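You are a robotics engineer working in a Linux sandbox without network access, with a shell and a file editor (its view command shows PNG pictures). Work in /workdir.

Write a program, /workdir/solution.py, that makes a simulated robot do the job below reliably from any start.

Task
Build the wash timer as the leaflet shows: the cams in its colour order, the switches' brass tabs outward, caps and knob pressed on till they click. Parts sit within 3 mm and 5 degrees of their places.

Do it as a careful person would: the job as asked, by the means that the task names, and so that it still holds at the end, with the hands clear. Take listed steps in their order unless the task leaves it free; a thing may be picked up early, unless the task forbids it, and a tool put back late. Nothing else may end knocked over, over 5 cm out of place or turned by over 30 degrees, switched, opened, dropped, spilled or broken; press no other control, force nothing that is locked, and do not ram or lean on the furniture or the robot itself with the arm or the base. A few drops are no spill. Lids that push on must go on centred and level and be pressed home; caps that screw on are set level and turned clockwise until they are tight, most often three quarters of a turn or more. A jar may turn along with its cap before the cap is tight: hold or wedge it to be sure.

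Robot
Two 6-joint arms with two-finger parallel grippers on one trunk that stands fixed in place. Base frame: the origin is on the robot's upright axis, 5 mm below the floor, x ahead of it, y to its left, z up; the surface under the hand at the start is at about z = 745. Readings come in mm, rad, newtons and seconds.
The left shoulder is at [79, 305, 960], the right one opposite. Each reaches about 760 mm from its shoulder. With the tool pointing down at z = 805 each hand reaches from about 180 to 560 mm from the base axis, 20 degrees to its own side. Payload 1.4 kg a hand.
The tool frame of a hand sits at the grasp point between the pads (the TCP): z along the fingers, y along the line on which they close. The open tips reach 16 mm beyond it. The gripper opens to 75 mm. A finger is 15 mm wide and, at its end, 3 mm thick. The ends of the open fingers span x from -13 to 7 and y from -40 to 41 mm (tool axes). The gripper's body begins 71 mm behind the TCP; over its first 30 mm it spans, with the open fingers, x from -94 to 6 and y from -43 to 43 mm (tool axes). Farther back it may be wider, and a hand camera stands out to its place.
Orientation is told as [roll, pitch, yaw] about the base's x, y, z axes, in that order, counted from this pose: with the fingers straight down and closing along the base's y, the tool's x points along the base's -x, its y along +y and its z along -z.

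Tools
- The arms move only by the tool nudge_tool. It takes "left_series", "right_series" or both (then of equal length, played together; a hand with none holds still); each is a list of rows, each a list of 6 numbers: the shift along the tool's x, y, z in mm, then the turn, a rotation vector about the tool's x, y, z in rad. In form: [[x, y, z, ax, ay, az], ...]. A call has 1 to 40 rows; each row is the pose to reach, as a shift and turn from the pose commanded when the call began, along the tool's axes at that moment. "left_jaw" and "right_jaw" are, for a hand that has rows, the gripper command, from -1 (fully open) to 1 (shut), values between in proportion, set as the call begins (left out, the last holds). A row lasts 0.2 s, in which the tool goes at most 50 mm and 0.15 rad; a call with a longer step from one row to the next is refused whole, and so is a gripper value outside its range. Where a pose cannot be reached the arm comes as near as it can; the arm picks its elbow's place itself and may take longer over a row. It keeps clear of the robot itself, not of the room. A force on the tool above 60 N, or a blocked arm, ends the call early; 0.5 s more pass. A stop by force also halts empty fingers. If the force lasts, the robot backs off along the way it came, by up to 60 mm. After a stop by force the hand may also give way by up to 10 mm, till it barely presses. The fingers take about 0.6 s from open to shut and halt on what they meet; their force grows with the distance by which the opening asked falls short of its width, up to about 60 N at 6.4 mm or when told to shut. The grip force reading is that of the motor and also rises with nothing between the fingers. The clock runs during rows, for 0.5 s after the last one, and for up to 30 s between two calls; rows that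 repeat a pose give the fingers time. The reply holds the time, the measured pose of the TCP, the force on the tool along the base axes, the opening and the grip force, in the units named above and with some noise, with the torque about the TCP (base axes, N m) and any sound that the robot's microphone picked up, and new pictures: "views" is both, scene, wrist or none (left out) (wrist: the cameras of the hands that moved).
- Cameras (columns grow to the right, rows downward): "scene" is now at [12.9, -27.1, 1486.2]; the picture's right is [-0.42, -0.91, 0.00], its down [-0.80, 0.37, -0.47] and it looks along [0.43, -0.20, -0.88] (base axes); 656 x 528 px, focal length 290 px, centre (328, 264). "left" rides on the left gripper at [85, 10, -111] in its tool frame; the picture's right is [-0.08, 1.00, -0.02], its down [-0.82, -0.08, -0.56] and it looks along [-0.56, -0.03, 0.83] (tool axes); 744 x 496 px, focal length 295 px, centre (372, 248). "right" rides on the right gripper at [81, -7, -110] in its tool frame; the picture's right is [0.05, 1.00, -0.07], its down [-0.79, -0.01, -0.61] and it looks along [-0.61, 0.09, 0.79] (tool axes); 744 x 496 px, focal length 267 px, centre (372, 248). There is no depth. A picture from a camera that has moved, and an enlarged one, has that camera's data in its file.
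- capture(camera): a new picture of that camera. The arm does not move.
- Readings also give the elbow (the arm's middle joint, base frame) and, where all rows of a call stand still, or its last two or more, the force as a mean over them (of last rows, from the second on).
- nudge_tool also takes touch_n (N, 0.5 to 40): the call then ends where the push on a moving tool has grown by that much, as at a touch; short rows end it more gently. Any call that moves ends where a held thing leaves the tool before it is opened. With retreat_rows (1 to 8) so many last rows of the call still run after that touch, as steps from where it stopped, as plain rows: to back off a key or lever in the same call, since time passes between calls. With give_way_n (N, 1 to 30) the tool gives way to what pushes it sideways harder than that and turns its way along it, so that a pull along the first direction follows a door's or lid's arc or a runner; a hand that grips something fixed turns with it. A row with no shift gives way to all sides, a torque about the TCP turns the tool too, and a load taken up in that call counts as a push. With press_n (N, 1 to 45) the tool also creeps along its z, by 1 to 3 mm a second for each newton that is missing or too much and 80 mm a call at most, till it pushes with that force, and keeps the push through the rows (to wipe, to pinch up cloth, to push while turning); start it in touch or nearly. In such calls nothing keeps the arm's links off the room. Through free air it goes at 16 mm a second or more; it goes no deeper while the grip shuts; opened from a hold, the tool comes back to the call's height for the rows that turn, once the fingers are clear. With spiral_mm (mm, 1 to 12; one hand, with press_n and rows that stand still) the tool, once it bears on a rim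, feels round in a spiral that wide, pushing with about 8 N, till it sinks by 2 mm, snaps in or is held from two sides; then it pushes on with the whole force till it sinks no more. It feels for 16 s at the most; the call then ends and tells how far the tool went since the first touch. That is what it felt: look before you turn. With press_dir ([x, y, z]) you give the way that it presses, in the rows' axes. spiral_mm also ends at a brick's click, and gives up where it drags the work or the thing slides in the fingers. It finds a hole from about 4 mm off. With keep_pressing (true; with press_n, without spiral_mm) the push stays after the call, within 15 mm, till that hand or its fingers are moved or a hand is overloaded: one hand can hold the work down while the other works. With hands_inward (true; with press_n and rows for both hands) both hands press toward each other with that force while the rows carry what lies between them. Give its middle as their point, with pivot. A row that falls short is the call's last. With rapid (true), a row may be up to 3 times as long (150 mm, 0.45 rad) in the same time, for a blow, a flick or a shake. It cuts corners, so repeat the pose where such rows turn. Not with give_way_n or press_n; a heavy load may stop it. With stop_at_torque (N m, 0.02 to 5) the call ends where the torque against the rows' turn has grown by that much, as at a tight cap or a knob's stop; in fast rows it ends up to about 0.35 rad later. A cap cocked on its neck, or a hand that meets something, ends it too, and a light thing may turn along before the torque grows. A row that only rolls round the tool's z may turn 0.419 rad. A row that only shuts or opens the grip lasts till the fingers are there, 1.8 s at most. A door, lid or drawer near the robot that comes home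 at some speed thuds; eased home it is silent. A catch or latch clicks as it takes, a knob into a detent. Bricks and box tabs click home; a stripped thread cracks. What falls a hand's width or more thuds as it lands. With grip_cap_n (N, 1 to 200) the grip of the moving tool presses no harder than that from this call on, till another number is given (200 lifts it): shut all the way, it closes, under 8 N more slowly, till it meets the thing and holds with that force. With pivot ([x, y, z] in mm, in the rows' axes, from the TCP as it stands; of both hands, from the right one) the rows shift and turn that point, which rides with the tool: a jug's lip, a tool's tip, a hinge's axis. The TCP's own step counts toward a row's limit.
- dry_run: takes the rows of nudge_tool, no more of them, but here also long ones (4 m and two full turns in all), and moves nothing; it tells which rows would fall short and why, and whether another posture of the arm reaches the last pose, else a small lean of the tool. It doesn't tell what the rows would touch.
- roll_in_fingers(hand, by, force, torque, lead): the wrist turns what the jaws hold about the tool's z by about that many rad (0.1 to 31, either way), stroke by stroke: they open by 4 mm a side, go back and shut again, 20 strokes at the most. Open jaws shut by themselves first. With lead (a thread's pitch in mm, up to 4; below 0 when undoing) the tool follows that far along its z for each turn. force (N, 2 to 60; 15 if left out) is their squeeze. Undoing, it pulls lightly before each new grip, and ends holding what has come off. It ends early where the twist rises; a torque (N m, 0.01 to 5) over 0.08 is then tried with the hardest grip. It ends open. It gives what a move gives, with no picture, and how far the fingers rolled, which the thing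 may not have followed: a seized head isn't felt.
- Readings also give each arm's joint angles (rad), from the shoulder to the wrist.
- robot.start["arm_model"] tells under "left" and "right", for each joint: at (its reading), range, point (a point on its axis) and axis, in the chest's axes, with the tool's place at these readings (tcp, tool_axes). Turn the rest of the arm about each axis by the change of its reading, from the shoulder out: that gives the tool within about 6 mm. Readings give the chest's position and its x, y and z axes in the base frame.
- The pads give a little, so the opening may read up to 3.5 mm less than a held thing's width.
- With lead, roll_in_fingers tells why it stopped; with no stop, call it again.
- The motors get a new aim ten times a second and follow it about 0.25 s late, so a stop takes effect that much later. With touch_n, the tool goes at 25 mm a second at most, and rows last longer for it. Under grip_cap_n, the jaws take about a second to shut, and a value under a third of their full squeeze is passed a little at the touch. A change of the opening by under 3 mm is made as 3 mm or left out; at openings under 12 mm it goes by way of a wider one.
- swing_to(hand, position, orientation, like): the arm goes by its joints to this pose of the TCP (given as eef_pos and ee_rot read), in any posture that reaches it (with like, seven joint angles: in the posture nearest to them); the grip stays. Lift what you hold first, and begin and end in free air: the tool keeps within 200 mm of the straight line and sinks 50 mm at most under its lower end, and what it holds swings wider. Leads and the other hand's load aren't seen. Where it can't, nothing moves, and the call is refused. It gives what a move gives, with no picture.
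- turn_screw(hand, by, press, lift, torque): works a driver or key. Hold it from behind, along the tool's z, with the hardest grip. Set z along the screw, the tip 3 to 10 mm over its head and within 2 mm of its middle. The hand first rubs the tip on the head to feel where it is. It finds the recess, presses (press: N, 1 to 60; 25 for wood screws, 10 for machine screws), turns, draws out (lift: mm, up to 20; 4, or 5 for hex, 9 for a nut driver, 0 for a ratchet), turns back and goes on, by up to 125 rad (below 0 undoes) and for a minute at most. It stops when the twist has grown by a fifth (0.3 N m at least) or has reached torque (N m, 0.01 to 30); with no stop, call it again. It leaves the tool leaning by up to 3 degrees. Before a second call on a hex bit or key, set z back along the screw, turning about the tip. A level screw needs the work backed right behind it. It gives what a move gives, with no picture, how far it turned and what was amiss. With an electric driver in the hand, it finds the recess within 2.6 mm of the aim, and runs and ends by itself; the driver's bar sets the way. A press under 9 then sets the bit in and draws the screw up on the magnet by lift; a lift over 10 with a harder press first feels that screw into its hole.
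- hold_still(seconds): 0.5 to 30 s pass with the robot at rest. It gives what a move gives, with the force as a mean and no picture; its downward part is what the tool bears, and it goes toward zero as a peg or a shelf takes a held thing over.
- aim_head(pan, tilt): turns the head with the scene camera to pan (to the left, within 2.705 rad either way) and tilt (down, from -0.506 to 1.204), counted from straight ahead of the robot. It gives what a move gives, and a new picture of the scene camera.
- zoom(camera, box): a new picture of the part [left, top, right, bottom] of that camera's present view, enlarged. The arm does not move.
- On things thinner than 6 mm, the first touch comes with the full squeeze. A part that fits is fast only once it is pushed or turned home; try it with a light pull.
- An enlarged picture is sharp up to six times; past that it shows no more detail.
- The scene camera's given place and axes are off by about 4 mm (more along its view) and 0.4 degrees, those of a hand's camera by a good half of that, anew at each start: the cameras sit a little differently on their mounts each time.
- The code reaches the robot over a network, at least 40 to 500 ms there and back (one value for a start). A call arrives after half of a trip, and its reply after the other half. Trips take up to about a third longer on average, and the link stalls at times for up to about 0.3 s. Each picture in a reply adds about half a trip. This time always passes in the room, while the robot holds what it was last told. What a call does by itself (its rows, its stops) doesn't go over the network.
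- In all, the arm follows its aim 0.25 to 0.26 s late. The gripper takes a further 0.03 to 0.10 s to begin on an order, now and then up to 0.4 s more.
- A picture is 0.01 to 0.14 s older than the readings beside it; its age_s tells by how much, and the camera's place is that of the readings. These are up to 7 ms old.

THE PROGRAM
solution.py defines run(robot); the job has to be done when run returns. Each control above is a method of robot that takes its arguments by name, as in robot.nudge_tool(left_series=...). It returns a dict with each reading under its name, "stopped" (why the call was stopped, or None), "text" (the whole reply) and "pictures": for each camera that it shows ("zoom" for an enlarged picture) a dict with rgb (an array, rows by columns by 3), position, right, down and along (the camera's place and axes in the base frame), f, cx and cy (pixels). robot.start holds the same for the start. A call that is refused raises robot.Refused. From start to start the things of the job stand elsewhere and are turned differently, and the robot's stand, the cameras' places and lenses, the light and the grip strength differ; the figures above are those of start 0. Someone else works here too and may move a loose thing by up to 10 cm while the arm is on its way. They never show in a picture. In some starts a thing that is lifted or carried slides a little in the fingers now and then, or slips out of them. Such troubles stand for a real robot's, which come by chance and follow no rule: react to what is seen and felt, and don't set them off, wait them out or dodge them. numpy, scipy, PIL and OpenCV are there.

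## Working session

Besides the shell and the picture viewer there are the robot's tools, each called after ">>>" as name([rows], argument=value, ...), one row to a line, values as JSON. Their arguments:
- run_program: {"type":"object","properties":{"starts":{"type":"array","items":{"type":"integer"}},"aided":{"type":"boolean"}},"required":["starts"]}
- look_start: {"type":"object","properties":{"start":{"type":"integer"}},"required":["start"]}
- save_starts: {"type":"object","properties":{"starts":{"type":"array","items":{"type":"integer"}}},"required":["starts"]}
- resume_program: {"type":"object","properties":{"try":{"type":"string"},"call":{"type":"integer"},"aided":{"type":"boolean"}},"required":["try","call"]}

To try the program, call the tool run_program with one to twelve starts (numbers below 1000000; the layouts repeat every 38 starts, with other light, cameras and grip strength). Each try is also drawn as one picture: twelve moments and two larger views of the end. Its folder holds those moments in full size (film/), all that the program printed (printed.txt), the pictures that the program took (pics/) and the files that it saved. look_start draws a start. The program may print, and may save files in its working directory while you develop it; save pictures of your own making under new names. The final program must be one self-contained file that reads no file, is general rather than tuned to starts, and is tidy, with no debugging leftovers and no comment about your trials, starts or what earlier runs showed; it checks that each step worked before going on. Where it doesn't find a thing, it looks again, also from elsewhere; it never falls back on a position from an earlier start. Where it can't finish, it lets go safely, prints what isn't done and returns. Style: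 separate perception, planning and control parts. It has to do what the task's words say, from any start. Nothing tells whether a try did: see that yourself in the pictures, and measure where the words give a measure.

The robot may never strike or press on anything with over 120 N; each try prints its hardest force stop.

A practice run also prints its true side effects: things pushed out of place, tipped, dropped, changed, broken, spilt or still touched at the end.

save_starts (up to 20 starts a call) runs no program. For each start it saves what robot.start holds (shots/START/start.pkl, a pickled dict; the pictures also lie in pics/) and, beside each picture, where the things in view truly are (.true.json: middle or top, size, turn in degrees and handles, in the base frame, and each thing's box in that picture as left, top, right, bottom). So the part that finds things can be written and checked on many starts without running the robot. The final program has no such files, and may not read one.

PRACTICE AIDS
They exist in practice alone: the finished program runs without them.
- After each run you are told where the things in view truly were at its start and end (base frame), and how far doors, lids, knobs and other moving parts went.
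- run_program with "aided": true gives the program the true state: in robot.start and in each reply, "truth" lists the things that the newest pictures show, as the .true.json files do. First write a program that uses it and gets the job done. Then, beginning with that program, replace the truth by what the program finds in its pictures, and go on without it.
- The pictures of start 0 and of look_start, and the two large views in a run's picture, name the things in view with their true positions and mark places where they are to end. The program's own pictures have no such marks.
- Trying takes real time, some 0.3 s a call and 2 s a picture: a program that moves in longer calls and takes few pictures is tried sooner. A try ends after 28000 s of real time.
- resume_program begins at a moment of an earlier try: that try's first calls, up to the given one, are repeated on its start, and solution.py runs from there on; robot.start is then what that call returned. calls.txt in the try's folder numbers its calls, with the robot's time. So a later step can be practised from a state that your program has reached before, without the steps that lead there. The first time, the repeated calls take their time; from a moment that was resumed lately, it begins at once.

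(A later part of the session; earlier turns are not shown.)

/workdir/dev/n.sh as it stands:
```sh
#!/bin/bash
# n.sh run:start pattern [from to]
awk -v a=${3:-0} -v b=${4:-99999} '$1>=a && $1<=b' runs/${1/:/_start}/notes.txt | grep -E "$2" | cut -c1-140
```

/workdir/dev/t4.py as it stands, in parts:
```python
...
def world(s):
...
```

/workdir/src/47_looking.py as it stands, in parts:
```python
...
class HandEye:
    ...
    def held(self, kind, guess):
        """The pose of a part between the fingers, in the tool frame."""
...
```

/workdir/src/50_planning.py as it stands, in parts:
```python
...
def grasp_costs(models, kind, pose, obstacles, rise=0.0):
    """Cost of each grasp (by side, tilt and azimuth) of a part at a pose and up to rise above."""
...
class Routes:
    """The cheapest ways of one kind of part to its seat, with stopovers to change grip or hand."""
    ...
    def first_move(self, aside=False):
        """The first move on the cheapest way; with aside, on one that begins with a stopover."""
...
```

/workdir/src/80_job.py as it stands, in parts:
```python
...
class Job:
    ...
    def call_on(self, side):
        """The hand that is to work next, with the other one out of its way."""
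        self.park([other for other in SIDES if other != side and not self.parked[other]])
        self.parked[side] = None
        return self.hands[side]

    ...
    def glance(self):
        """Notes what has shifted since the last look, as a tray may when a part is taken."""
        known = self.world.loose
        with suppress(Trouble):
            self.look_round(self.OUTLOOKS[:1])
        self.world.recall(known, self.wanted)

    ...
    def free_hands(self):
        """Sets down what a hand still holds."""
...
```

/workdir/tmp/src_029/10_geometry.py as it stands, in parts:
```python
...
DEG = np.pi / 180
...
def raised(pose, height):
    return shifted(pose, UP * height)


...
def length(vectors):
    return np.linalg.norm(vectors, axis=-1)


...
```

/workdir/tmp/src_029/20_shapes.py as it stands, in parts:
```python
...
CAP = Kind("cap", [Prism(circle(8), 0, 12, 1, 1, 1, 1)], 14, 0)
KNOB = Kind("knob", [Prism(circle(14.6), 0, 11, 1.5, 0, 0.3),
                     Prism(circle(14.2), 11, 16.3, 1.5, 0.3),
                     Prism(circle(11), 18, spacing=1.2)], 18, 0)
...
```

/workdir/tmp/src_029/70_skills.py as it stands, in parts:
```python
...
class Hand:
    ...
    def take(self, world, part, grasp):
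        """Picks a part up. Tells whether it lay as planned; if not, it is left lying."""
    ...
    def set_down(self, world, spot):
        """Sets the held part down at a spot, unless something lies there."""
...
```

```bash
cd /workdir && cat dev/hook.py dev/build.sh; sed -n '1138,1144p' runs/029_start114/calls.txt | cut -c1-150
```

```text
# ---- dev only
import pickle as _pickle, time as _time, traceback as _tb
np.set_printoptions(precision=2, suppress=True, linewidth=200)
_LOG=[];_N=[0,0];_T0=_time.time();_TXT=[];_LAST={}
def _fmt(v):
    if isinstance(v,np.ndarray): return '['+' '.join('%.1f'%x if abs(x)>=10 else '%.2f'%x for x in v.ravel())+']'
    return '%.2f'%v if isinstance(v,(float,np.floating)) else str(v)
def NOTE(tag,say=False,**k):
    _LOG.append(dict(tag=tag,n=_N[0],**{('count' if a=='n' else a):b for a,b in k.items()}))
    if say:
        _TXT.append('%d %s '%(_N[0],tag)+' '.join(f'{a}={_fmt(b)}' for a,b in k.items()))
        if tag in('trouble',): print(_TXT[-1][:110])
def SHOW(tag,view,shape,match,**k):
    NOTE('show',what=tag,pic=_N[1],cam=view.pose,f=view.focal,c=view.centre,blockers=[np.float32(b) for b in view.blockers],pose=match.pose,score=match.score,**k)
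    _TXT.append('%d   (%s pic %d score %.2f)'%(_N[0],tag,_N[1],match.score))
class _Proxy:
    def __init__(s,r): s._r=r;s.start=r.start;s.Refused=r.Refused
    def __getattr__(s,name):
        def f(**k):
            _N[0]+=1;r=getattr(s._r,name)(**k);_N[1]+=len(r.get('pictures') or {})
            e={a:b for a,b in r.items() if a not in('pictures','text')};e['pictures']={c:{a:b for a,b in p.items() if a!='rgb'} for c,p in (r.get('pictures') or {}).items()}
            if 'time' in r: _LAST.update(r)
            _LOG.append(dict(tag='call',n=_N[0],name=name,args={a:b for a,b in k.items() if 'series' not in a},reply=e,wall=_time.time()-_T0))
            odd=[l for l in r.get('text','').split('\n') if not l.startswith(('time','left','right','chest','head','taken')) or 'hand' in l.split(':')[0]]
            if odd and name not in('zoom','capture'): _TXT.append('%d TEXT %s'%(_N[0],' | '.join(odd)[:300]))
            return r
        return f
_run=run
def run(robot):
    try: _run(_Proxy(robot))
    except BaseException: print(_tb.format_exc()[-700:])
    finally:
        print('calls',_N,'wall %.0f cpu %.0f sim %s'%(_time.time()-_T0,_time.process_time(),_LAST.get('time')))
        _pickle.dump(_LOG,open('log.pkl','wb'));open('notes.txt','w').write('\n'.join(_TXT)+'\n')
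def lean_of(pose): return np.arccos(np.clip(pose[2,2],-1,1))
#!/bin/bash
# dev/build.sh [final] | dev/build.sh 'python lines appended'
cd /workdir
if [ "$1" = final ]; then cat src/*.py | grep -v '# DEV$' > solution.py
else (cat src/*.py; echo "DEV_STEPS=range(20);DEV_BEFORE=DEV_AFTER=lambda job:None"; echo -e "$1"; cat dev/hook.py) > solution.py; fi
python3 -c "import solution" && wc -l solution.py
1138 1822.4 s nudge_tool
1139 1822.6 s zoom
1140 1823.1 s zoom
1141 1825.0 s nudge_tool
1142 1830.5 s nudge_tool
1143 1830.7 s capture
1144 1830.9 s zoom
```

```bash
cd /workdir && dev/build.sh && rm -rf tmp/src_030 && cp -r src tmp/src_030 && df -h . | tail -1 && du -sh runs
```

```text
2718 solution.py
/dev/vda        252G   21G   61G  26% /
19G	runs
```

>>> run_program(starts=[114,90,115,116,117,119,121,122,123,124,125,126])

```text
start 114: the program ran to its end; ended at 2199 s after 1444 calls; force stops 0; side effects: none; picture: runs/030_start114/film.png
truly, at the start (base frame, mm): timer gearbox middle [458.0, -226.0, 807.0], turned 47.0 degrees; ratchet wheel middle [677.0, 88.0, 753.0], turned 178.0 degrees; red cam middle [613.0, 57.0, 753.0], turned 32.0 degrees; switch block middle [403.0, -457.0, 753.0], turned 124.0 degrees; white cam middle [446.0, 233.0, 749.0], turned 111.0 degrees; switch block middle [248.0, -575.0, 749.0], turned -176.0 degrees; blue cam middle [506.0, 147.0, 753.0], turned -30.0 degrees; switch block middle [363.0, -586.0, 753.0], turned -62.0 degrees; yellow cam middle [469.0, -23.0, 753.0], turned -53.0 degrees; switch block middle [502.0, -497.0, 753.0], turned 80.0 degrees; green cam middle [689.0, 169.0, 749.0], turned -102.0 degrees; switch block middle [303.0, -426.0, 749.0], turned 70.0 degrees; orange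 cam middle [398.0, 42.0, 749.0], turned 108.0 degrees; switch block middle [436.0, -536.0, 753.0], turned 166.0 degrees; pillar middle [493.0, -420.0, 778.0], turned -87.0 degrees; pillar middle [461.0, -432.0, 778.0], turned 164.0 degrees
truly, at the end (base frame, mm): timer gearbox middle [457.0, -226.0, 807.0], turned 47.0 degrees; ratchet wheel middle [458.0, -226.0, 787.0], turned 47.0 degrees; red cam middle [458.0, -227.0, 795.0], turned 47.0 degrees; white cam middle [458.0, -226.0, 803.0], turned 47.0 degrees; switch block middle [492.0, -190.0, 835.0], turned 47.0 degrees; blue cam middle [457.0, -226.0, 811.0], turned 47.0 degrees; yellow cam middle [457.0, -226.0, 819.0], turned 47.0 degrees; green cam middle [457.0, -226.0, 827.0], turned 47.0 degrees; orange cam middle [458.0, -226.0, 835.0], turned 47.0 degrees; pillar middle [517.0, -162.0, 812.0], turned -53.0 degrees; pillar middle [398.0, -291.0, 812.0], turned -150.0 degrees; bridge plate middle [458.0, -227.0, 845.0], turned -133.0 degrees; programme dial middle [457.0, -226.0, 853.0], turned 47.0 degrees; retaining cap middle [397.0, -291.0, 856.0], turned 66.0 degrees; retaining cap middle [517.0, -162.0, 856.0], turned 168.0 degrees; timer knob middle [457.0, -226.0, 866.0], turned -59.0 degrees
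117 trouble what=the right arm stopped short: stopped in row 9 (right hand): the held thing left the tool; the
136 trouble what=the ratchet wheel is not where it was
793 trouble what=something is in the way of the fingers
The timer is built.
calls [1444, 834] wall 4551 cpu 364 sim 2194.9

start 90: the program ran to its end; ended at 2715 s after 1553 calls; force stops 0; side effects: none; picture: runs/030_start90/film.png
truly, at the start (base frame, mm): timer gearbox middle [488.0, -29.0, 804.0], turned -150.0 degrees; ratchet wheel middle [505.0, 367.0, 750.0], turned -30.0 degrees; red cam middle [539.0, 187.0, 750.0], turned -44.0 degrees; switch block middle [553.0, -257.0, 750.0], turned 114.0 degrees; white cam middle [347.0, 224.0, 746.0], turned -53.0 degrees; switch block middle [580.0, -307.0, 750.0], turned 114.0 degrees; blue cam middle [529.0, 453.0, 746.0], turned 163.0 degrees; switch block middle [474.0, -397.0, 746.0], turned -110.0 degrees; yellow cam middle [452.0, 163.0, 750.0], turned 53.0 degrees; switch block middle [574.0, -377.0, 750.0], turned 36.0 degrees; green cam middle [316.0, 297.0, 746.0], turned 138.0 degrees; switch block middle [661.0, -297.0, 750.0], turned -155.0 degrees; orange cam middle [370.0, 409.0, 746.0], turned -117.0 degrees; switch block middle [451.0, -275.0, 746.0], turned -33.0 degrees; pillar middle [638.0, -206.0, 775.0], turned -124.0 degrees; pillar middle [579.0, -177.0, 775.0], turned 41.0 degrees
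truly, at the end (base frame, mm): timer gearbox middle [457.0, -43.0, 804.0], turned -102.0 degrees; ratchet wheel middle [457.0, -43.0, 784.0], turned -102.0 degrees; red cam middle [457.0, -43.0, 792.0], turned -100.0 degrees; switch block middle [447.0, -92.0, 800.0], turned -102.0 degrees; white cam middle [457.0, -43.0, 800.0], turned -102.0 degrees; switch block middle [447.0, -91.0, 808.0], turned -102.0 degrees; blue cam middle [457.0, -42.0, 808.0], turned -101.0 degrees; switch block middle [447.0, -91.0, 792.0], turned -102.0 degrees; yellow cam middle [457.0, -43.0, 816.0], turned -102.0 degrees; switch block middle [446.0, -92.0, 824.0], turned -101.0 degrees; green cam middle [457.0, -43.0, 824.0], turned -101.0 degrees; switch block middle [447.0, -91.0, 832.0], turned -102.0 degrees; orange cam middle [457.0, -43.0, 832.0], turned -101.0 degrees; switch block middle [447.0, -91.0, 816.0], turned -102.0 degrees; pillar middle [475.0, 44.0, 809.0], turned -148.0 degrees; pillar middle [440.0, -128.0, 809.0], turned 31.0 degrees
124 trouble what=the right arm stopped short: stopped in row 5 (right hand): the arm was blocked; the commande
The timer is built.
calls [1553, 879] wall 5130 cpu 392 sim 2708.2

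start 115: the program ran to its end; ended at 2029 s after 1153 calls; force stops 0; side effects: none; picture: runs/030_start115/film.png
truly, at the start (base frame, mm): timer gearbox middle [401.0, -236.0, 808.0], turned -12.0 degrees; ratchet wheel middle [439.0, -83.0, 754.0], turned -43.0 degrees; red cam middle [445.0, -4.0, 754.0], turned 62.0 degrees; white cam middle [361.0, -70.0, 754.0], turned -151.0 degrees; switch block middle [305.0, -602.0, 754.0], turned -42.0 degrees; blue cam middle [290.0, 9.0, 750.0], turned 15.0 degrees; switch block middle [309.0, -504.0, 754.0], turned -74.0 degrees; yellow cam middle [567.0, -19.0, 754.0], turned -115.0 degrees; switch block middle [362.0, -545.0, 754.0], turned 33.0 degrees; green cam middle [451.0, 175.0, 750.0], turned -74.0 degrees; switch block middle [204.0, -488.0, 750.0], turned 147.0 degrees; orange cam middle [507.0, 17.0, 754.0], turned 131.0 degrees; switch block middle [376.0, -610.0, 754.0], turned -56.0 degrees; pillar middle [439.0, -485.0, 779.0], turned 171.0 degrees; pillar middle [358.0, -478.0, 779.0], turned -83.0 degrees; bridge plate middle [478.0, -603.0, 754.0], turned 83.0 degrees
truly, at the end (base frame, mm): timer gearbox middle [401.0, -236.0, 808.0], turned -12.0 degrees; red cam middle [401.0, -235.0, 796.0], turned -13.0 degrees; blue cam middle [401.0, -235.0, 812.0], turned -12.0 degrees; yellow cam middle [401.0, -235.0, 820.0], turned -12.0 degrees; green cam middle [401.0, -236.0, 828.0], turned -12.0 degrees; switch block middle [449.0, -246.0, 836.0], turned -12.0 degrees; orange cam middle [401.0, -235.0, 836.0], turned -13.0 degrees; pillar middle [314.0, -216.0, 813.0], turned -126.0 degrees; bridge plate middle [400.0, -236.0, 846.0], turned 167.0 degrees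; programme dial middle [400.0, -236.0, 854.0], turned -12.0 degrees; retaining cap middle [315.0, -217.0, 857.0], turned -128.0 degrees; retaining cap middle [486.0, -254.0, 857.0], turned 99.0 degrees; timer knob middle [401.0, -236.0, 867.0], turned 15.0 degrees; switch tray middle [387.0, -571.0, 756.0], turned -102.0 degrees
80 trouble what=the ratchet wheel is not where it was
The timer is built.
calls [1153, 675] wall 4083 cpu 262 sim 2020.8

start 116: the program ran to its end; ended at 1733 s after 1294 calls; force stops 0; side effects: none; picture: runs/030_start116/film.png
truly, at the start (base frame, mm): timer gearbox middle [379.0, -160.0, 799.0], turned -13.0 degrees; ratchet wheel middle [383.0, 107.0, 745.0], turned -29.0 degrees; red cam middle [287.0, 140.0, 741.0], turned -72.0 degrees; switch block middle [288.0, -478.0, 741.0], turned 20.0 degrees; white cam middle [556.0, 151.0, 745.0], turned 166.0 degrees; switch block middle [294.0, -343.0, 741.0], turned 58.0 degrees; blue cam middle [502.0, 330.0, 741.0], turned 36.0 degrees; switch block middle [462.0, -340.0, 745.0], turned -81.0 degrees; yellow cam middle [368.0, 241.0, 745.0], turned -51.0 degrees; switch block middle [396.0, -367.0, 745.0], turned 4.0 degrees; switch block middle [447.0, -393.0, 745.0], turned 106.0 degrees; orange cam middle [408.0, 332.0, 741.0], turned 101.0 degrees; switch block middle [424.0, -470.0, 745.0], turned -160.0 degrees; pillar middle [502.0, -317.0, 770.0], turned 50.0 degrees; pillar middle [420.0, -303.0, 770.0], turned 80.0 degrees; bridge plate middle [572.0, -413.0, 745.0], turned 87.0 degrees
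truly, at the end (base frame, mm): timer gearbox middle [379.0, -160.0, 799.0], turned -13.0 degrees; ratchet wheel middle [379.0, -160.0, 779.0], turned -14.0 degrees; red cam middle [379.0, -160.0, 787.0], turned -13.0 degrees; white cam middle [379.0, -160.0, 795.0], turned -13.0 degrees; switch block middle [428.0, -172.0, 787.0], turned -14.0 degrees; blue cam middle [379.0, -160.0, 803.0], turned -13.0 degrees; switch block middle [428.0, -172.0, 827.0], turned -13.0 degrees; yellow cam middle [380.0, -160.0, 811.0], turned -13.0 degrees; switch block middle [428.0, -172.0, 795.0], turned -13.0 degrees; switch block middle [428.0, -172.0, 819.0], turned -14.0 degrees; orange cam middle [379.0, -160.0, 827.0], turned -13.0 degrees; switch block middle [428.0, -171.0, 811.0], turned -13.0 degrees; pillar middle [293.0, -140.0, 804.0], turned 145.0 degrees; pillar middle [466.0, -180.0, 804.0], turned 69.0 degrees; bridge plate middle [380.0, -161.0, 837.0], turned 167.0 degrees; programme dial middle [380.0, -161.0, 845.0], turned -14.0 degrees
The timer is built.
calls [1294, 754] wall 3965 cpu 311 sim 1732.0

start 117: the program ran to its end; ended at 1928 s after 1189 calls; force stops 0; side effects: none; picture: runs/030_start117/film.png
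truly, at the start (base frame, mm): timer gearbox middle [408.0, -123.0, 796.0], turned 104.0 degrees; ratchet wheel middle [474.0, 49.0, 742.0], turned 96.0 degrees; red cam middle [550.0, 156.0, 742.0], turned -58.0 degrees; switch block middle [386.0, -540.0, 738.0], turned 44.0 degrees; white cam middle [281.0, 143.0, 738.0], turned 59.0 degrees; switch block middle [463.0, -478.0, 742.0], turned -134.0 degrees; blue cam middle [338.0, 297.0, 738.0], turned -51.0 degrees; switch block middle [521.0, -388.0, 742.0], turned 148.0 degrees; yellow cam middle [368.0, 64.0, 742.0], turned 44.0 degrees; switch block middle [367.0, -439.0, 738.0], turned -151.0 degrees; green cam middle [265.0, 275.0, 738.0], turned 114.0 degrees; switch block middle [546.0, -447.0, 742.0], turned 100.0 degrees; orange cam middle [428.0, 136.0, 742.0], turned -153.0 degrees; switch block middle [536.0, -513.0, 742.0], turned -85.0 degrees; pillar middle [551.0, -311.0, 767.0], turned -1.0 degrees; pillar middle [484.0, -311.0, 767.0], turned -40.0 degrees
truly, at the end (base frame, mm): timer gearbox middle [408.0, -123.0, 796.0], turned 104.0 degrees; ratchet wheel middle [407.0, -123.0, 776.0], turned 104.0 degrees; red cam middle [408.0, -123.0, 784.0], turned 104.0 degrees; switch block middle [396.0, -74.0, 784.0], turned 104.0 degrees; white cam middle [407.0, -123.0, 792.0], turned 103.0 degrees; switch block middle [396.0, -74.0, 800.0], turned 104.0 degrees; blue cam middle [407.0, -123.0, 800.0], turned 104.0 degrees; switch block middle [395.0, -74.0, 808.0], turned 104.0 degrees; yellow cam middle [407.0, -123.0, 808.0], turned 104.0 degrees; switch block middle [395.0, -74.0, 792.0], turned 104.0 degrees; green cam middle [407.0, -123.0, 816.0], turned 104.0 degrees; switch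 block middle [395.0, -75.0, 816.0], turned 104.0 degrees; orange cam middle [408.0, -123.0, 824.0], turned 104.0 degrees; switch block middle [396.0, -74.0, 824.0], turned 104.0 degrees; pillar middle [430.0, -208.0, 801.0], turned 104.0 degrees; pillar middle [386.0, -37.0, 801.0], turned 65.0 degrees
The timer is built.
calls [1189, 690] wall 4078 cpu 270 sim 1923.0

start 119: the program ran to its end; ended at 2285 s after 1539 calls; force stops 0; side effects: none; picture: runs/030_start119/film.png
truly, at the start (base frame, mm): timer gearbox middle [538.0, -38.0, 804.0], turned -77.0 degrees; ratchet wheel middle [398.0, 250.0, 750.0], turned -55.0 degrees; red cam middle [306.0, 230.0, 746.0], turned -32.0 degrees; switch block middle [506.0, -300.0, 750.0], turned 108.0 degrees; white cam middle [395.0, 376.0, 746.0], turned -147.0 degrees; switch block middle [545.0, -359.0, 750.0], turned -29.0 degrees; blue cam middle [544.0, 327.0, 750.0], turned -9.0 degrees; switch block middle [442.0, -416.0, 746.0], turned 177.0 degrees; yellow cam middle [406.0, 154.0, 750.0], turned -174.0 degrees; switch block middle [433.0, -336.0, 746.0], turned 159.0 degrees; green cam middle [476.0, 235.0, 750.0], turned 124.0 degrees; switch block middle [682.0, -368.0, 750.0], turned -177.0 degrees; orange cam middle [473.0, 150.0, 750.0], turned 37.0 degrees; switch block middle [579.0, -281.0, 750.0], turned 163.0 degrees; pillar middle [626.0, -238.0, 775.0], turned -50.0 degrees; pillar middle [577.0, -225.0, 775.0], turned -111.0 degrees
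truly, at the end (base frame, mm): timer gearbox middle [474.0, -50.0, 804.0], turned -73.0 degrees; ratchet wheel middle [474.0, -49.0, 784.0], turned -73.0 degrees; red cam middle [474.0, -49.0, 792.0], turned -73.0 degrees; switch block middle [488.0, -98.0, 832.0], turned -73.0 degrees; white cam middle [473.0, -50.0, 800.0], turned -73.0 degrees; switch block middle [488.0, -98.0, 808.0], turned -73.0 degrees; blue cam middle [474.0, -50.0, 808.0], turned -73.0 degrees; switch block middle [489.0, -97.0, 800.0], turned -73.0 degrees; yellow cam middle [474.0, -49.0, 816.0], turned -73.0 degrees; switch block middle [489.0, -97.0, 792.0], turned -73.0 degrees; green cam middle [474.0, -49.0, 824.0], turned -73.0 degrees; switch block middle [488.0, -98.0, 824.0], turned -73.0 degrees; orange cam middle [474.0, -49.0, 832.0], turned -73.0 degrees; switch block middle [488.0, -98.0, 816.0], turned -73.0 degrees; pillar middle [448.0, 34.0, 809.0], turned -76.0 degrees; pillar middle [499.0, -134.0, 809.0], turned -110.0 degrees
79 trouble what=the gearbox is not where it was
275 trouble what=something is in the way of the fingers
The timer is built.
calls [1539, 882] wall 4607 cpu 383 sim 2283.2

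start 121: the program ran to its end; ended at 2043 s after 1385 calls; force stops 0; side effects: none; picture: runs/030_start121/film.png
truly, at the start (base frame, mm): timer gearbox middle [491.0, -61.0, 811.0], turned -141.0 degrees; ratchet wheel middle [555.0, 190.0, 757.0], turned 167.0 degrees; red cam middle [457.0, 180.0, 757.0], turned -48.0 degrees; switch block middle [443.0, -373.0, 757.0], turned 45.0 degrees; white cam middle [313.0, 200.0, 753.0], turned -90.0 degrees; switch block middle [469.0, -428.0, 757.0], turned 37.0 degrees; blue cam middle [299.0, 271.0, 753.0], turned -73.0 degrees; switch block middle [535.0, -386.0, 757.0], turned -175.0 degrees; yellow cam middle [384.0, 113.0, 757.0], turned 86.0 degrees; switch block middle [501.0, -340.0, 757.0], turned 110.0 degrees; green cam middle [475.0, 122.0, 757.0], turned 127.0 degrees; switch block middle [384.0, -441.0, 753.0], turned 149.0 degrees; orange cam middle [578.0, 260.0, 757.0], turned -97.0 degrees; switch block middle [549.0, -460.0, 757.0], turned 13.0 degrees; pillar middle [550.0, -252.0, 782.0], turned 84.0 degrees; pillar middle [487.0, -277.0, 782.0], turned 144.0 degrees
truly, at the end (base frame, mm): timer gearbox middle [425.0, -117.0, 811.0], turned -117.0 degrees; ratchet wheel middle [425.0, -117.0, 791.0], turned -117.0 degrees; red cam middle [425.0, -117.0, 799.0], turned -117.0 degrees; white cam middle [425.0, -118.0, 807.0], turned -117.0 degrees; blue cam middle [425.0, -118.0, 815.0], turned -117.0 degrees; yellow cam middle [425.0, -117.0, 823.0], turned -117.0 degrees; switch block middle [403.0, -162.0, 799.0], turned -117.0 degrees; green cam middle [425.0, -118.0, 831.0], turned -117.0 degrees; switch block middle [403.0, -162.0, 839.0], turned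 -117.0 degrees; pillar middle [385.0, -196.0, 816.0], turned -78.0 degrees; pillar middle [466.0, -39.0, 816.0], turned -166.0 degrees; bridge plate middle [426.0, -118.0, 849.0], turned -117.0 degrees; programme dial middle [426.0, -118.0, 857.0], turned -117.0 degrees; retaining cap middle [385.0, -196.0, 860.0], turned -27.0 degrees; retaining cap middle [465.0, -39.0, 860.0], turned 85.0 degrees; timer knob middle [425.0, -117.0, 870.0], turned -20.0 degrees
311 trouble what=the switch is not where it was
The timer is built.
calls [1385, 777] wall 4581 cpu 342 sim 2041.2

start 122: the program ran to its end; ended at 2304 s after 1617 calls; force stops 0; side effects: none; picture: runs/030_start122/film.png
truly, at the start (base frame, mm): timer gearbox middle [555.0, -96.0, 807.0], turned -18.0 degrees; ratchet wheel middle [569.0, 125.0, 753.0], turned 106.0 degrees; red cam middle [590.0, 270.0, 753.0], turned -87.0 degrees; switch block middle [481.0, -361.0, 753.0], turned -141.0 degrees; white cam middle [477.0, 127.0, 753.0], turned 50.0 degrees; switch block middle [471.0, -480.0, 753.0], turned -172.0 degrees; blue cam middle [488.0, 295.0, 753.0], turned -163.0 degrees; switch block middle [395.0, -340.0, 749.0], turned 71.0 degrees; yellow cam middle [566.0, 192.0, 753.0], turned -161.0 degrees; switch block middle [546.0, -356.0, 753.0], turned -116.0 degrees; green cam middle [667.0, 280.0, 753.0], turned -9.0 degrees; switch block middle [543.0, -426.0, 753.0], turned -150.0 degrees; orange cam middle [556.0, 362.0, 749.0], turned -87.0 degrees; switch block middle [390.0, -471.0, 749.0], turned -65.0 degrees; pillar middle [561.0, -282.0, 778.0], turned 123.0 degrees; pillar middle [521.0, -309.0, 778.0], turned -41.0 degrees
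truly, at the end (base frame, mm): timer gearbox middle [438.0, -118.0, 807.0], turned -64.0 degrees; ratchet wheel middle [438.0, -118.0, 787.0], turned -64.0 degrees; red cam middle [437.0, -118.0, 795.0], turned -64.0 degrees; switch block middle [459.0, -163.0, 827.0], turned -64.0 degrees; white cam middle [438.0, -118.0, 803.0], turned -64.0 degrees; switch block middle [461.0, -163.0, 835.0], turned -63.0 degrees; blue cam middle [438.0, -118.0, 811.0], turned -64.0 degrees; switch block middle [460.0, -163.0, 819.0], turned -64.0 degrees; green cam middle [438.0, -118.0, 827.0], turned -63.0 degrees; switch block middle [460.0, -163.0, 811.0], turned -64.0 degrees; orange cam middle [438.0, -118.0, 835.0], turned -64.0 degrees; pillar middle [399.0, -39.0, 812.0], turned 15.0 degrees; pillar middle [477.0, -197.0, 812.0], turned -15.0 degrees; bridge plate middle [438.0, -118.0, 845.0], turned 116.0 degrees; programme dial middle [438.0, -118.0, 853.0], turned -64.0 degrees; retaining cap middle [477.0, -197.0, 856.0], turned -12.0 degrees
The timer is built.
calls [1617, 950] wall 4604 cpu 394 sim 2301.9

start 123: the program ran to its end; ended at 2153 s after 1250 calls; force stops 0; side effects: none; picture: runs/030_start123/film.png
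truly, at the start (base frame, mm): timer gearbox middle [426.0, -125.0, 807.0], turned 165.0 degrees; ratchet wheel middle [470.0, 215.0, 753.0], turned 16.0 degrees; red cam middle [495.0, 323.0, 749.0], turned -12.0 degrees; switch block middle [361.0, -376.0, 749.0], turned 63.0 degrees; white cam middle [312.0, 293.0, 749.0], turned 74.0 degrees; switch block middle [452.0, -384.0, 753.0], turned -174.0 degrees; blue cam middle [525.0, 153.0, 753.0], turned -160.0 degrees; switch block middle [365.0, -446.0, 749.0], turned 105.0 degrees; yellow cam middle [446.0, 146.0, 753.0], turned -26.0 degrees; switch block middle [542.0, -378.0, 753.0], turned -158.0 degrees; green cam middle [302.0, 132.0, 749.0], turned -33.0 degrees; switch block middle [543.0, -436.0, 753.0], turned 179.0 degrees; orange cam middle [394.0, 38.0, 753.0], turned -54.0 degrees; switch block middle [548.0, -497.0, 753.0], turned -133.0 degrees; pillar middle [548.0, -293.0, 778.0], turned -11.0 degrees; pillar middle [517.0, -311.0, 778.0], turned 26.0 degrees
truly, at the end (base frame, mm): timer gearbox middle [426.0, -125.0, 807.0], turned 165.0 degrees; ratchet wheel middle [426.0, -125.0, 787.0], turned 165.0 degrees; red cam middle [426.0, -125.0, 795.0], turned 165.0 degrees; switch block middle [378.0, -112.0, 827.0], turned 166.0 degrees; white cam middle [427.0, -125.0, 803.0], turned 165.0 degrees; switch block middle [378.0, -112.0, 795.0], turned 166.0 degrees; blue cam middle [427.0, -125.0, 811.0], turned 165.0 degrees; switch block middle [378.0, -112.0, 803.0], turned 166.0 degrees; yellow cam middle [427.0, -125.0, 819.0], turned 165.0 degrees; switch block middle [378.0, -112.0, 819.0], turned 165.0 degrees; green cam middle [426.0, -125.0, 827.0], turned 165.0 degrees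; switch block middle [378.0, -112.0, 811.0], turned 166.0 degrees; orange cam middle [427.0, -125.0, 835.0], turned 165.0 degrees; switch block middle [377.0, -112.0, 835.0], turned 165.0 degrees; pillar middle [511.0, -147.0, 812.0], turned 4.0 degrees; pillar middle [342.0, -102.0, 812.0], turned -112.0 degrees
965 trouble what=the right arm stopped short: stopped in row 8 (right hand): the held thing left the tool; the
The timer is built.
calls [1250, 724] wall 4466 cpu 289 sim 2145.7

start 124: the program ran to its end; ended at 2665 s after 1429 calls; force stops 0; side effects: none; picture: runs/030_start124/film.png
truly, at the start (base frame, mm): timer gearbox middle [454.0, -30.0, 798.0], turned 44.0 degrees; ratchet wheel middle [440.0, 326.0, 744.0], turned 139.0 degrees; red cam middle [574.0, 260.0, 744.0], turned 51.0 degrees; switch block middle [441.0, -315.0, 740.0], turned 98.0 degrees; white cam middle [439.0, 392.0, 740.0], turned 48.0 degrees; switch block middle [539.0, -304.0, 744.0], turned -168.0 degrees; blue cam middle [505.0, 237.0, 744.0], turned -171.0 degrees; switch block middle [574.0, -429.0, 744.0], turned -30.0 degrees; yellow cam middle [500.0, 163.0, 744.0], turned -4.0 degrees; switch block middle [589.0, -294.0, 744.0], turned -79.0 degrees; green cam middle [270.0, 299.0, 740.0], turned -138.0 degrees; switch block middle [607.0, -354.0, 744.0], turned 120.0 degrees; orange cam middle [320.0, 171.0, 740.0], turned 17.0 degrees; switch block middle [458.0, -379.0, 740.0], turned -169.0 degrees; pillar middle [608.0, -214.0, 769.0], turned 7.0 degrees; pillar middle [565.0, -259.0, 769.0], turned 171.0 degrees
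truly, at the end (base frame, mm): timer gearbox middle [454.0, -30.0, 798.0], turned 44.0 degrees; ratchet wheel middle [454.0, -30.0, 778.0], turned 44.0 degrees; red cam middle [454.0, -30.0, 786.0], turned 44.0 degrees; switch block middle [490.0, 5.0, 786.0], turned 44.0 degrees; white cam middle [454.0, -30.0, 794.0], turned 45.0 degrees; switch block middle [490.0, 5.0, 826.0], turned 44.0 degrees; blue cam middle [454.0, -30.0, 802.0], turned 45.0 degrees; switch block middle [490.0, 5.0, 794.0], turned 44.0 degrees; yellow cam middle [454.0, -30.0, 810.0], turned 44.0 degrees; switch block middle [490.0, 5.0, 810.0], turned 44.0 degrees; green cam middle [454.0, -29.0, 818.0], turned 44.0 degrees; switch block middle [490.0, 5.0, 818.0], turned 44.0 degrees; orange cam middle [454.0, -29.0, 826.0], turned 44.0 degrees; switch block middle [489.0, 5.0, 802.0], turned 44.0 degrees; pillar middle [391.0, -91.0, 803.0], turned 51.0 degrees; pillar middle [517.0, 32.0, 803.0], turned 124.0 degrees
617 trouble what=the switch does not sit in the fingers as it should
The timer is built.
calls [1429, 827] wall 5171 cpu 351 sim 2656.8

start 125: the program ran to its end; ended at 2274 s after 1355 calls; force stops 0; side effects: none; picture: runs/030_start125/film.png
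truly, at the start (base frame, mm): timer gearbox middle [476.0, 58.0, 793.0], turned 114.0 degrees; ratchet wheel middle [480.0, 396.0, 739.0], turned -106.0 degrees; red cam middle [436.0, 278.0, 739.0], turned 113.0 degrees; switch block middle [471.0, -185.0, 739.0], turned 43.0 degrees; white cam middle [493.0, 535.0, 735.0], turned 149.0 degrees; switch block middle [486.0, -254.0, 739.0], turned -126.0 degrees; blue cam middle [300.0, 484.0, 735.0], turned 3.0 degrees; switch block middle [372.0, -210.0, 735.0], turned -32.0 degrees; yellow cam middle [567.0, 366.0, 739.0], turned 47.0 degrees; switch block middle [528.0, -164.0, 739.0], turned 113.0 degrees; green cam middle [563.0, 442.0, 739.0], turned 31.0 degrees; switch block middle [582.0, -231.0, 739.0], turned 65.0 degrees; orange cam middle [320.0, 325.0, 735.0], turned -85.0 degrees; switch block middle [548.0, -290.0, 739.0], turned 45.0 degrees; pillar middle [587.0, -116.0, 764.0], turned 102.0 degrees; pillar middle [502.0, -119.0, 764.0], turned -151.0 degrees
truly, at the end (base frame, mm): timer gearbox middle [476.0, 58.0, 793.0], turned 114.0 degrees; ratchet wheel middle [476.0, 58.0, 773.0], turned 115.0 degrees; red cam middle [476.0, 57.0, 781.0], turned 114.0 degrees; switch block middle [455.0, 104.0, 805.0], turned 114.0 degrees; white cam middle [476.0, 58.0, 789.0], turned 115.0 degrees; switch block middle [455.0, 103.0, 797.0], turned 114.0 degrees; blue cam middle [476.0, 58.0, 797.0], turned 115.0 degrees; switch block middle [455.0, 103.0, 789.0], turned 115.0 degrees; yellow cam middle [475.0, 58.0, 805.0], turned 114.0 degrees; switch block middle [456.0, 103.0, 781.0], turned 114.0 degrees; green cam middle [476.0, 58.0, 813.0], turned 115.0 degrees; switch block middle [455.0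, 104.0, 821.0], turned 115.0 degrees; orange cam middle [475.0, 58.0, 821.0], turned 115.0 degrees; switch block middle [455.0, 104.0, 813.0], turned 115.0 degrees; pillar middle [513.0, -22.0, 798.0], turned 109.0 degrees; pillar middle [439.0, 138.0, 798.0], turned -72.0 degrees
157 trouble what=the switch is not where it was
The timer is built.
calls [1355, 787] wall 4466 cpu 346 sim 2268.3

start 126: the program ran to its end; ended at 1968 s after 1413 calls; force stops 0; side effects: none; picture: runs/030_start126/film.png
truly, at the start (base frame, mm): timer gearbox middle [479.0, 179.0, 801.0], turned 133.0 degrees; ratchet wheel middle [528.0, 328.0, 747.0], turned -94.0 degrees; switch block middle [380.0, -51.0, 747.0], turned -82.0 degrees; white cam middle [634.0, 391.0, 747.0], turned 177.0 degrees; switch block middle [376.0, -129.0, 747.0], turned -44.0 degrees; blue cam middle [400.0, 438.0, 743.0], turned -11.0 degrees; switch block middle [370.0, -219.0, 747.0], turned 76.0 degrees; yellow cam middle [462.0, 374.0, 747.0], turned -69.0 degrees; switch block middle [458.0, -98.0, 747.0], turned 120.0 degrees; switch block middle [423.0, -169.0, 747.0], turned -60.0 degrees; orange cam middle [514.0, 465.0, 747.0], turned 99.0 degrees; switch block middle [493.0, -165.0, 747.0], turned 157.0 degrees; pillar middle [484.0, -46.0, 772.0], turned -133.0 degrees; pillar middle [459.0, -24.0, 772.0], turned 100.0 degrees; bridge plate middle [548.0, -157.0, 747.0], turned 82.0 degrees; programme dial middle [681.0, 570.0, 743.0], turned -121.0 degrees
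truly, at the end (base frame, mm): timer gearbox middle [479.0, 179.0, 801.0], turned 133.0 degrees; ratchet wheel middle [478.0, 178.0, 781.0], turned 133.0 degrees; red cam middle [479.0, 178.0, 789.0], turned 133.0 degrees; switch block middle [445.0, 215.0, 813.0], turned 133.0 degrees; white cam middle [479.0, 179.0, 797.0], turned 133.0 degrees; switch block middle [444.0, 215.0, 789.0], turned 132.0 degrees; blue cam middle [479.0, 179.0, 805.0], turned 133.0 degrees; yellow cam middle [478.0, 179.0, 813.0], turned 133.0 degrees; switch block middle [444.0, 215.0, 821.0], turned 133.0 degrees; switch block middle [444.0, 215.0, 797.0], turned 133.0 degrees; orange cam middle [478.0, 179.0, 829.0], turned 133.0 degrees; switch block middle [445.0, 216.0, 829.0], turned 133.0 degrees; pillar middle [538.0, 114.0, 806.0], turned -104.0 degrees; pillar middle [418.0, 243.0, 806.0], turned 81.0 degrees; bridge plate middle [478.0, 178.0, 839.0], turned 133.0 degrees; programme dial middle [478.0, 179.0, 847.0], turned 133.0 degrees
The timer is built.
calls [1413, 824] wall 4085 cpu 352 sim 1966.8
```

```bash
cd /workdir && for x in "90 112 135" "123 955 1000" "124 606 640" "114 785 815"; do set -- $x; echo "== $1"; dev/n.sh 030:$1 . $2 $3 | grep -v "survey" | cut -c1-230 | head -22; done; grep -h "lift=5" runs/030_*/notes.txt; grep -il "thud" runs/030_*/notes.txt
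```

```text
== 90
113   (gearbox pic 65 score 0.89)
115 down miss=[-0.93 0.29 -1.53 -0.11 0.15 0.10]
117 lift weight=3.00 miss=[-6.67 -3.46 2.68 -0.66 1.74 -0.22]
118 lift weight=4.60 miss=[-6.18 -4.93 2.63 -0.69 1.80 -0.43]
119 lift weight=6.20 miss=[-6.90 -3.93 4.30 -0.74 1.78 -0.19]
120 lift weight=7.61 miss=[-7.32 -4.15 4.19 -0.79 1.88 -0.19]
121 lift weight=9.02 miss=[-6.84 -4.14 4.31 -0.85 1.74 0.07]
122 lift weight=10.43 miss=[-6.14 -4.30 4.93 -0.76 1.65 -0.06]
123 TEXT stops so far: 1 | stopped in row 5 (right hand): the arm was blocked; the commanded pose is now the measured one
124 TEXT stops so far: 1
124 trouble what=the right arm stopped short: stopped in row 5 (right hand): the arm was blocked; the commanded pose is now the measured one
125 TEXT stops so far: 1
126 TEXT stops so far: 1
== 123
956 move kind=bridge side=right cost=0.02 tilt=10.00 lift=0 stop=False
958   (lying pic 563 score 0.96)
958 seen d=[1.84 -0.33 -1.50 -0.03 -0.03 -0.01]
960   (lying pic 564 score 0.98)
960 seen2 d=[0.82 -0.05 0.22 0.01 -0.02 -0.01] miss=[-0.60 0.18 -0.24 -0.23 0.28 0.11]
961 down miss=[-3.01 -0.30 -1.10 -0.16 0.59 0.06]
964   (held pic 565 score 0.94)
964 taken w=33.60 d=[3.34 -0.16 1.03 0.05 0.56 -0.08]
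965 TEXT stopped in row 8 (right hand): the held thing left the tool; the commanded pose is now the measured one
965 trouble what=the right arm stopped short: stopped in row 8 (right hand): the held thing left the tool; the commanded pose is now the mea
980 move kind=bridge side=right cost=0.66 tilt=0.00 lift=0 stop=False
982   (lying pic 579 score 0.97)
982 seen d=[1.30 -0.86 -2.06 -0.03 -0.02 0.02]
984   (lying pic 580 score 0.97)
984 seen2 d=[1.59 0.15 1.18 0.01 -0.05 -0.18] miss=[-1.57 0.05 0.43 -0.18 0.31 -0.37]
985 down miss=[-1.80 0.17 -0.58 0.08 0.48 -0.01]
988   (held pic 581 score 0.98)
988 taken w=33.60 d=[1.78 -0.14 0.75 0.02 0.22 -0.27]
991   (held pic 582 score 0.86)
992   (gearbox pic 583 score 0.95)
992 gearbox d=[-1.25 -0.20 0.78 -0.02 0.03 0.07]
994   (gearbox pic 584 score 0.97)
== 124
606 move kind=switch side=right cost=3.00 tilt=26.00 lift=0 stop=True
608   (lying pic 366 score 0.91)
608 seen d=[0.68 -1.69 1.21 -0.67 -0.14 0.20]
610   (lying pic 367 score 0.93)
610 seen2 d=[-0.61 -0.18 -1.05 -0.06 0.27 -0.29] miss=[-0.55 -0.08 -2.41 -0.21 0.52 -0.18]
612 down miss=[-0.41 -0.03 -1.43 0.12 0.18 -0.01]
617   (held pic 369 score 0.26)
617 trouble what=the switch does not sit in the fingers as it should
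621   (held pic 370 score 0.95)
622   (free pic 371 score 0.00)
624 down miss=[-1.15 -1.27 -1.29 -0.29 0.22 0.15]
== 114
785 move kind=green cam side=left cost=3.36 tilt=-22.00 lift=0 stop=True
787   (lying pic 464 score 0.99)
787 seen d=[1.74 0.69 0.69 0.32 -0.06 -0.00]
791   (lying pic 466 score 0.99)
791 seen2 d=[-0.32 -0.41 0.31 -0.10 -0.05 0.09] miss=[-0.43 -0.07 4.25 0.35 0.08 -0.03]
792 down miss=[-3.59 0.32 -8.43 0.65 0.84 -0.01]
793 trouble what=something is in the way of the fingers
809 move kind=green cam side=left cost=3.77 tilt=42.00 lift=0 stop=True
811   (lying pic 480 score 0.99)
811 seen d=[0.18 3.32 0.67 -0.04 0.33 -0.02]
813   (lying pic 481 score 0.99)
813 seen2 d=[0.87 -0.78 0.23 0.09 -0.22 -0.19] miss=[-1.87 -3.76 -2.97 0.34 0.34 -0.53]
815 down miss=[-1.85 -0.01 -3.15 0.49 0.50 -0.14]
runs/030_start114/notes.txt
```

View /workdir/runs/030_start114/film.png

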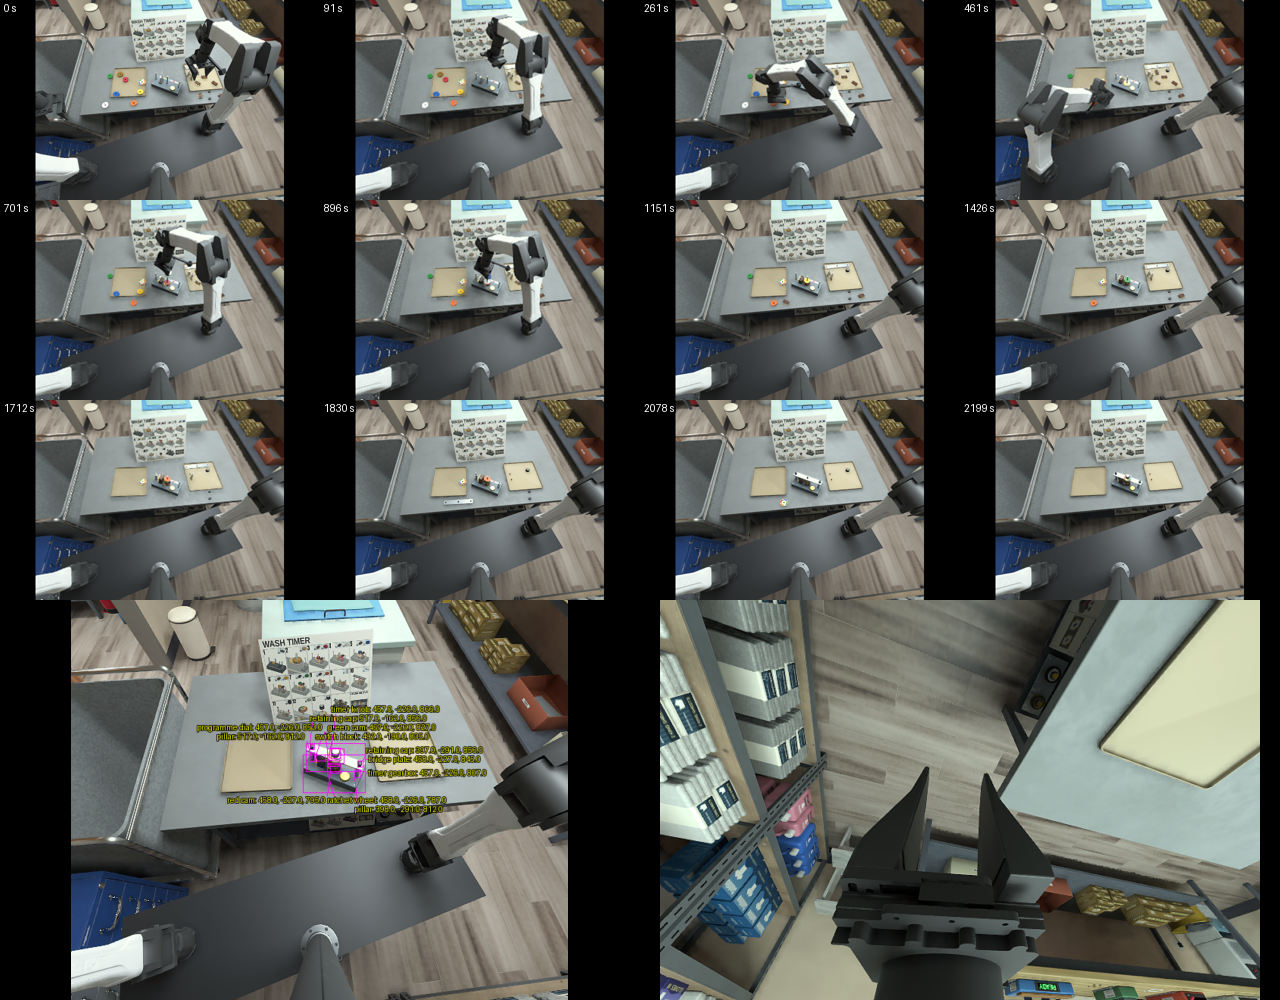

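```bash
cd /workdir && cat > tmp/hg.txt <<'E'
DEV_STEPS=[]
def DEV_BEFORE(job):
    for kind in (CAP,CAP,KNOB):
        job.glance();w=job.world
        part=[p for p in w.loose if p.kind is kind][-1];seat=next(s for s in job.steps if s.kind is kind)
        r=Routes(job.models,w,part,seat);r.lift=5.0
        r.taking=grasp_costs(job.models,kind,raised(part.pose,5),r.obstacles)
        if kind is CAP and not getattr(job,'_x',0): job._x=1;r.taking[:,:8]+=6
        m=r.first_move();h=job.call_on(m.side)
        try:
            ok=h.take(w,m.part,m.grasp);z=(h.held.pose)[:3,3].round(1) if ok else None
            if ok: h.set_down(w,m.stopover)
            job.glance()
            print(kind.name,m.side,round(m.grasp.tilt/DEG),m.grasp.lift,ok,z,'off',round(min(length(p.place-m.stopover[:3,3]) for p in job.world.loose if p.kind is kind),1))
        except Trouble as t: print(kind.name,'TROUBLE',t);job.free_hands()
E
dev/build.sh "$(cat tmp/hg.txt)"; grep -i thud runs/030_start114/notes.txt | cut -c1-250; sed -n '/def carry/,/def [a-z]*(self/p' src/60_control.py
```

```text
2732 solution.py
117 TEXT heard: thud | stopped in row 9 (right hand): the held thing left the tool; the commanded pose is now the measured one
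    def carry(self, end, height):
        """Takes a heavy load to a pose, feeling for the force that keeps it about this high."""
        weight, count = 3.0, 3 + int(length(difference(end, self.tool)[:3]) / 30)
        for pose in [self.tool] * 6 + between(self.tool, end, count):
            aloft = raised(pose, height)
            self.follow(self.line(self.tool, aloft, 25), free=False, force=weight * UP)
            NOTE("lift", True, weight=weight, miss=difference(self.tool, pose) / [1, 1, 1, DEG, DEG, DEG])  # DEV
            weight = np.clip(weight + 0.12 * (aloft[2, 3] - self.tool[2, 3]), 0, self.PAYLOAD)
        self.follow(self.line(self.tool, end, 15), free=False, force=weight * UP)
        self.push(self.model.joints(end), np.zeros(3))

    def park(self, height, bearing):
```

>>> run_program(starts=[114,117])

```text
start 114: the program ran to its end; ended at 290 s after 185 calls; force stops 0; side effects: none; picture: runs/031_start114/film.png
truly, at the start (base frame, mm): timer gearbox middle [458.0, -226.0, 807.0], turned 47.0 degrees; ratchet wheel middle [677.0, 88.0, 753.0], turned 178.0 degrees; red cam middle [613.0, 57.0, 753.0], turned 32.0 degrees; switch block middle [403.0, -457.0, 753.0], turned 124.0 degrees; white cam middle [446.0, 233.0, 749.0], turned 111.0 degrees; switch block middle [248.0, -575.0, 749.0], turned -176.0 degrees; blue cam middle [506.0, 147.0, 753.0], turned -30.0 degrees; switch block middle [363.0, -586.0, 753.0], turned -62.0 degrees; yellow cam middle [469.0, -23.0, 753.0], turned -53.0 degrees; switch block middle [502.0, -497.0, 753.0], turned 80.0 degrees; green cam middle [689.0, 169.0, 749.0], turned -102.0 degrees; switch block middle [303.0, -426.0, 749.0], turned 70.0 degrees; orange cam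 middle [398.0, 42.0, 749.0], turned 108.0 degrees; switch block middle [436.0, -536.0, 753.0], turned 166.0 degrees; pillar middle [493.0, -420.0, 778.0], turned -87.0 degrees; pillar middle [461.0, -432.0, 778.0], turned 164.0 degrees
truly, at the end (base frame, mm): timer gearbox middle [458.0, -226.0, 807.0], turned 47.0 degrees; ratchet wheel middle [677.0, 88.0, 753.0], turned 178.0 degrees; red cam middle [613.0, 57.0, 753.0], turned 32.0 degrees; switch block middle [403.0, -457.0, 753.0], turned 124.0 degrees; white cam middle [446.0, 233.0, 749.0], turned 111.0 degrees; switch block middle [248.0, -575.0, 749.0], turned -176.0 degrees; blue cam middle [506.0, 147.0, 753.0], turned -30.0 degrees; switch block middle [363.0, -586.0, 753.0], turned -62.0 degrees; yellow cam middle [469.0, -23.0, 753.0], turned -53.0 degrees; switch block middle [502.0, -497.0, 753.0], turned 80.0 degrees; green cam middle [689.0, 169.0, 749.0], turned -102.0 degrees; switch block middle [303.0, -426.0, 749.0], turned 70.0 degrees; orange cam middle [398.0, 42.0, 749.0], turned 108.0 degrees; switch block middle [436.0, -536.0, 753.0], turned 166.0 degrees; pillar middle [493.0, -420.0, 778.0], turned -87.0 degrees; pillar middle [461.0, -432.0, 778.0], turned 164.0 degrees
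cap right 37 5.0 True [ 6.7  0.2 22. ] off 5.2
cap TROUBLE the cap is not where it was
knob right 0 5.0 True [-3.   0.1 24.2] off 1.4
The timer is built.
calls [185, 128] wall 404 cpu 73 sim 274.9

start 117: the program ran to its end; ended at 313 s after 187 calls; force stops 0; side effects: none; picture: runs/031_start117/film.png
truly, at the start (base frame, mm): timer gearbox middle [408.0, -123.0, 796.0], turned 104.0 degrees; ratchet wheel middle [474.0, 49.0, 742.0], turned 96.0 degrees; red cam middle [550.0, 156.0, 742.0], turned -58.0 degrees; switch block middle [386.0, -540.0, 738.0], turned 44.0 degrees; white cam middle [281.0, 143.0, 738.0], turned 59.0 degrees; switch block middle [463.0, -478.0, 742.0], turned -134.0 degrees; blue cam middle [338.0, 297.0, 738.0], turned -51.0 degrees; switch block middle [521.0, -388.0, 742.0], turned 148.0 degrees; yellow cam middle [368.0, 64.0, 742.0], turned 44.0 degrees; switch block middle [367.0, -439.0, 738.0], turned -151.0 degrees; green cam middle [265.0, 275.0, 738.0], turned 114.0 degrees; switch block middle [546.0, -447.0, 742.0], turned 100.0 degrees; orange cam middle [428.0, 136.0, 742.0], turned -153.0 degrees; switch block middle [536.0, -513.0, 742.0], turned -85.0 degrees; pillar middle [551.0, -311.0, 767.0], turned -1.0 degrees; pillar middle [484.0, -311.0, 767.0], turned -40.0 degrees
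truly, at the end (base frame, mm): timer gearbox middle [408.0, -123.0, 796.0], turned 104.0 degrees; ratchet wheel middle [474.0, 49.0, 742.0], turned 96.0 degrees; red cam middle [550.0, 156.0, 742.0], turned -58.0 degrees; switch block middle [386.0, -540.0, 738.0], turned 44.0 degrees; white cam middle [281.0, 143.0, 738.0], turned 59.0 degrees; switch block middle [463.0, -478.0, 742.0], turned -134.0 degrees; blue cam middle [338.0, 297.0, 738.0], turned -51.0 degrees; switch block middle [521.0, -388.0, 742.0], turned 148.0 degrees; yellow cam middle [368.0, 64.0, 742.0], turned 44.0 degrees; switch block middle [367.0, -439.0, 738.0], turned -151.0 degrees; green cam middle [265.0, 275.0, 738.0], turned 114.0 degrees; switch block middle [546.0, -447.0, 742.0], turned 100.0 degrees; orange cam middle [428.0, 136.0, 742.0], turned -153.0 degrees; switch block middle [536.0, -513.0, 742.0], turned -85.0 degrees; pillar middle [551.0, -311.0, 767.0], turned -1.0 degrees; pillar middle [484.0, -311.0, 767.0], turned -40.0 degrees
cap right 37 5.0 True [ 7.2  0.1 21. ] off 4.2
cap TROUBLE the cap is not where it was
knob right 10 5.0 True [ 0.4  0.  26.2] off 1.3
The timer is built.
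calls [187, 128] wall 424 cpu 72 sim 295.1
```

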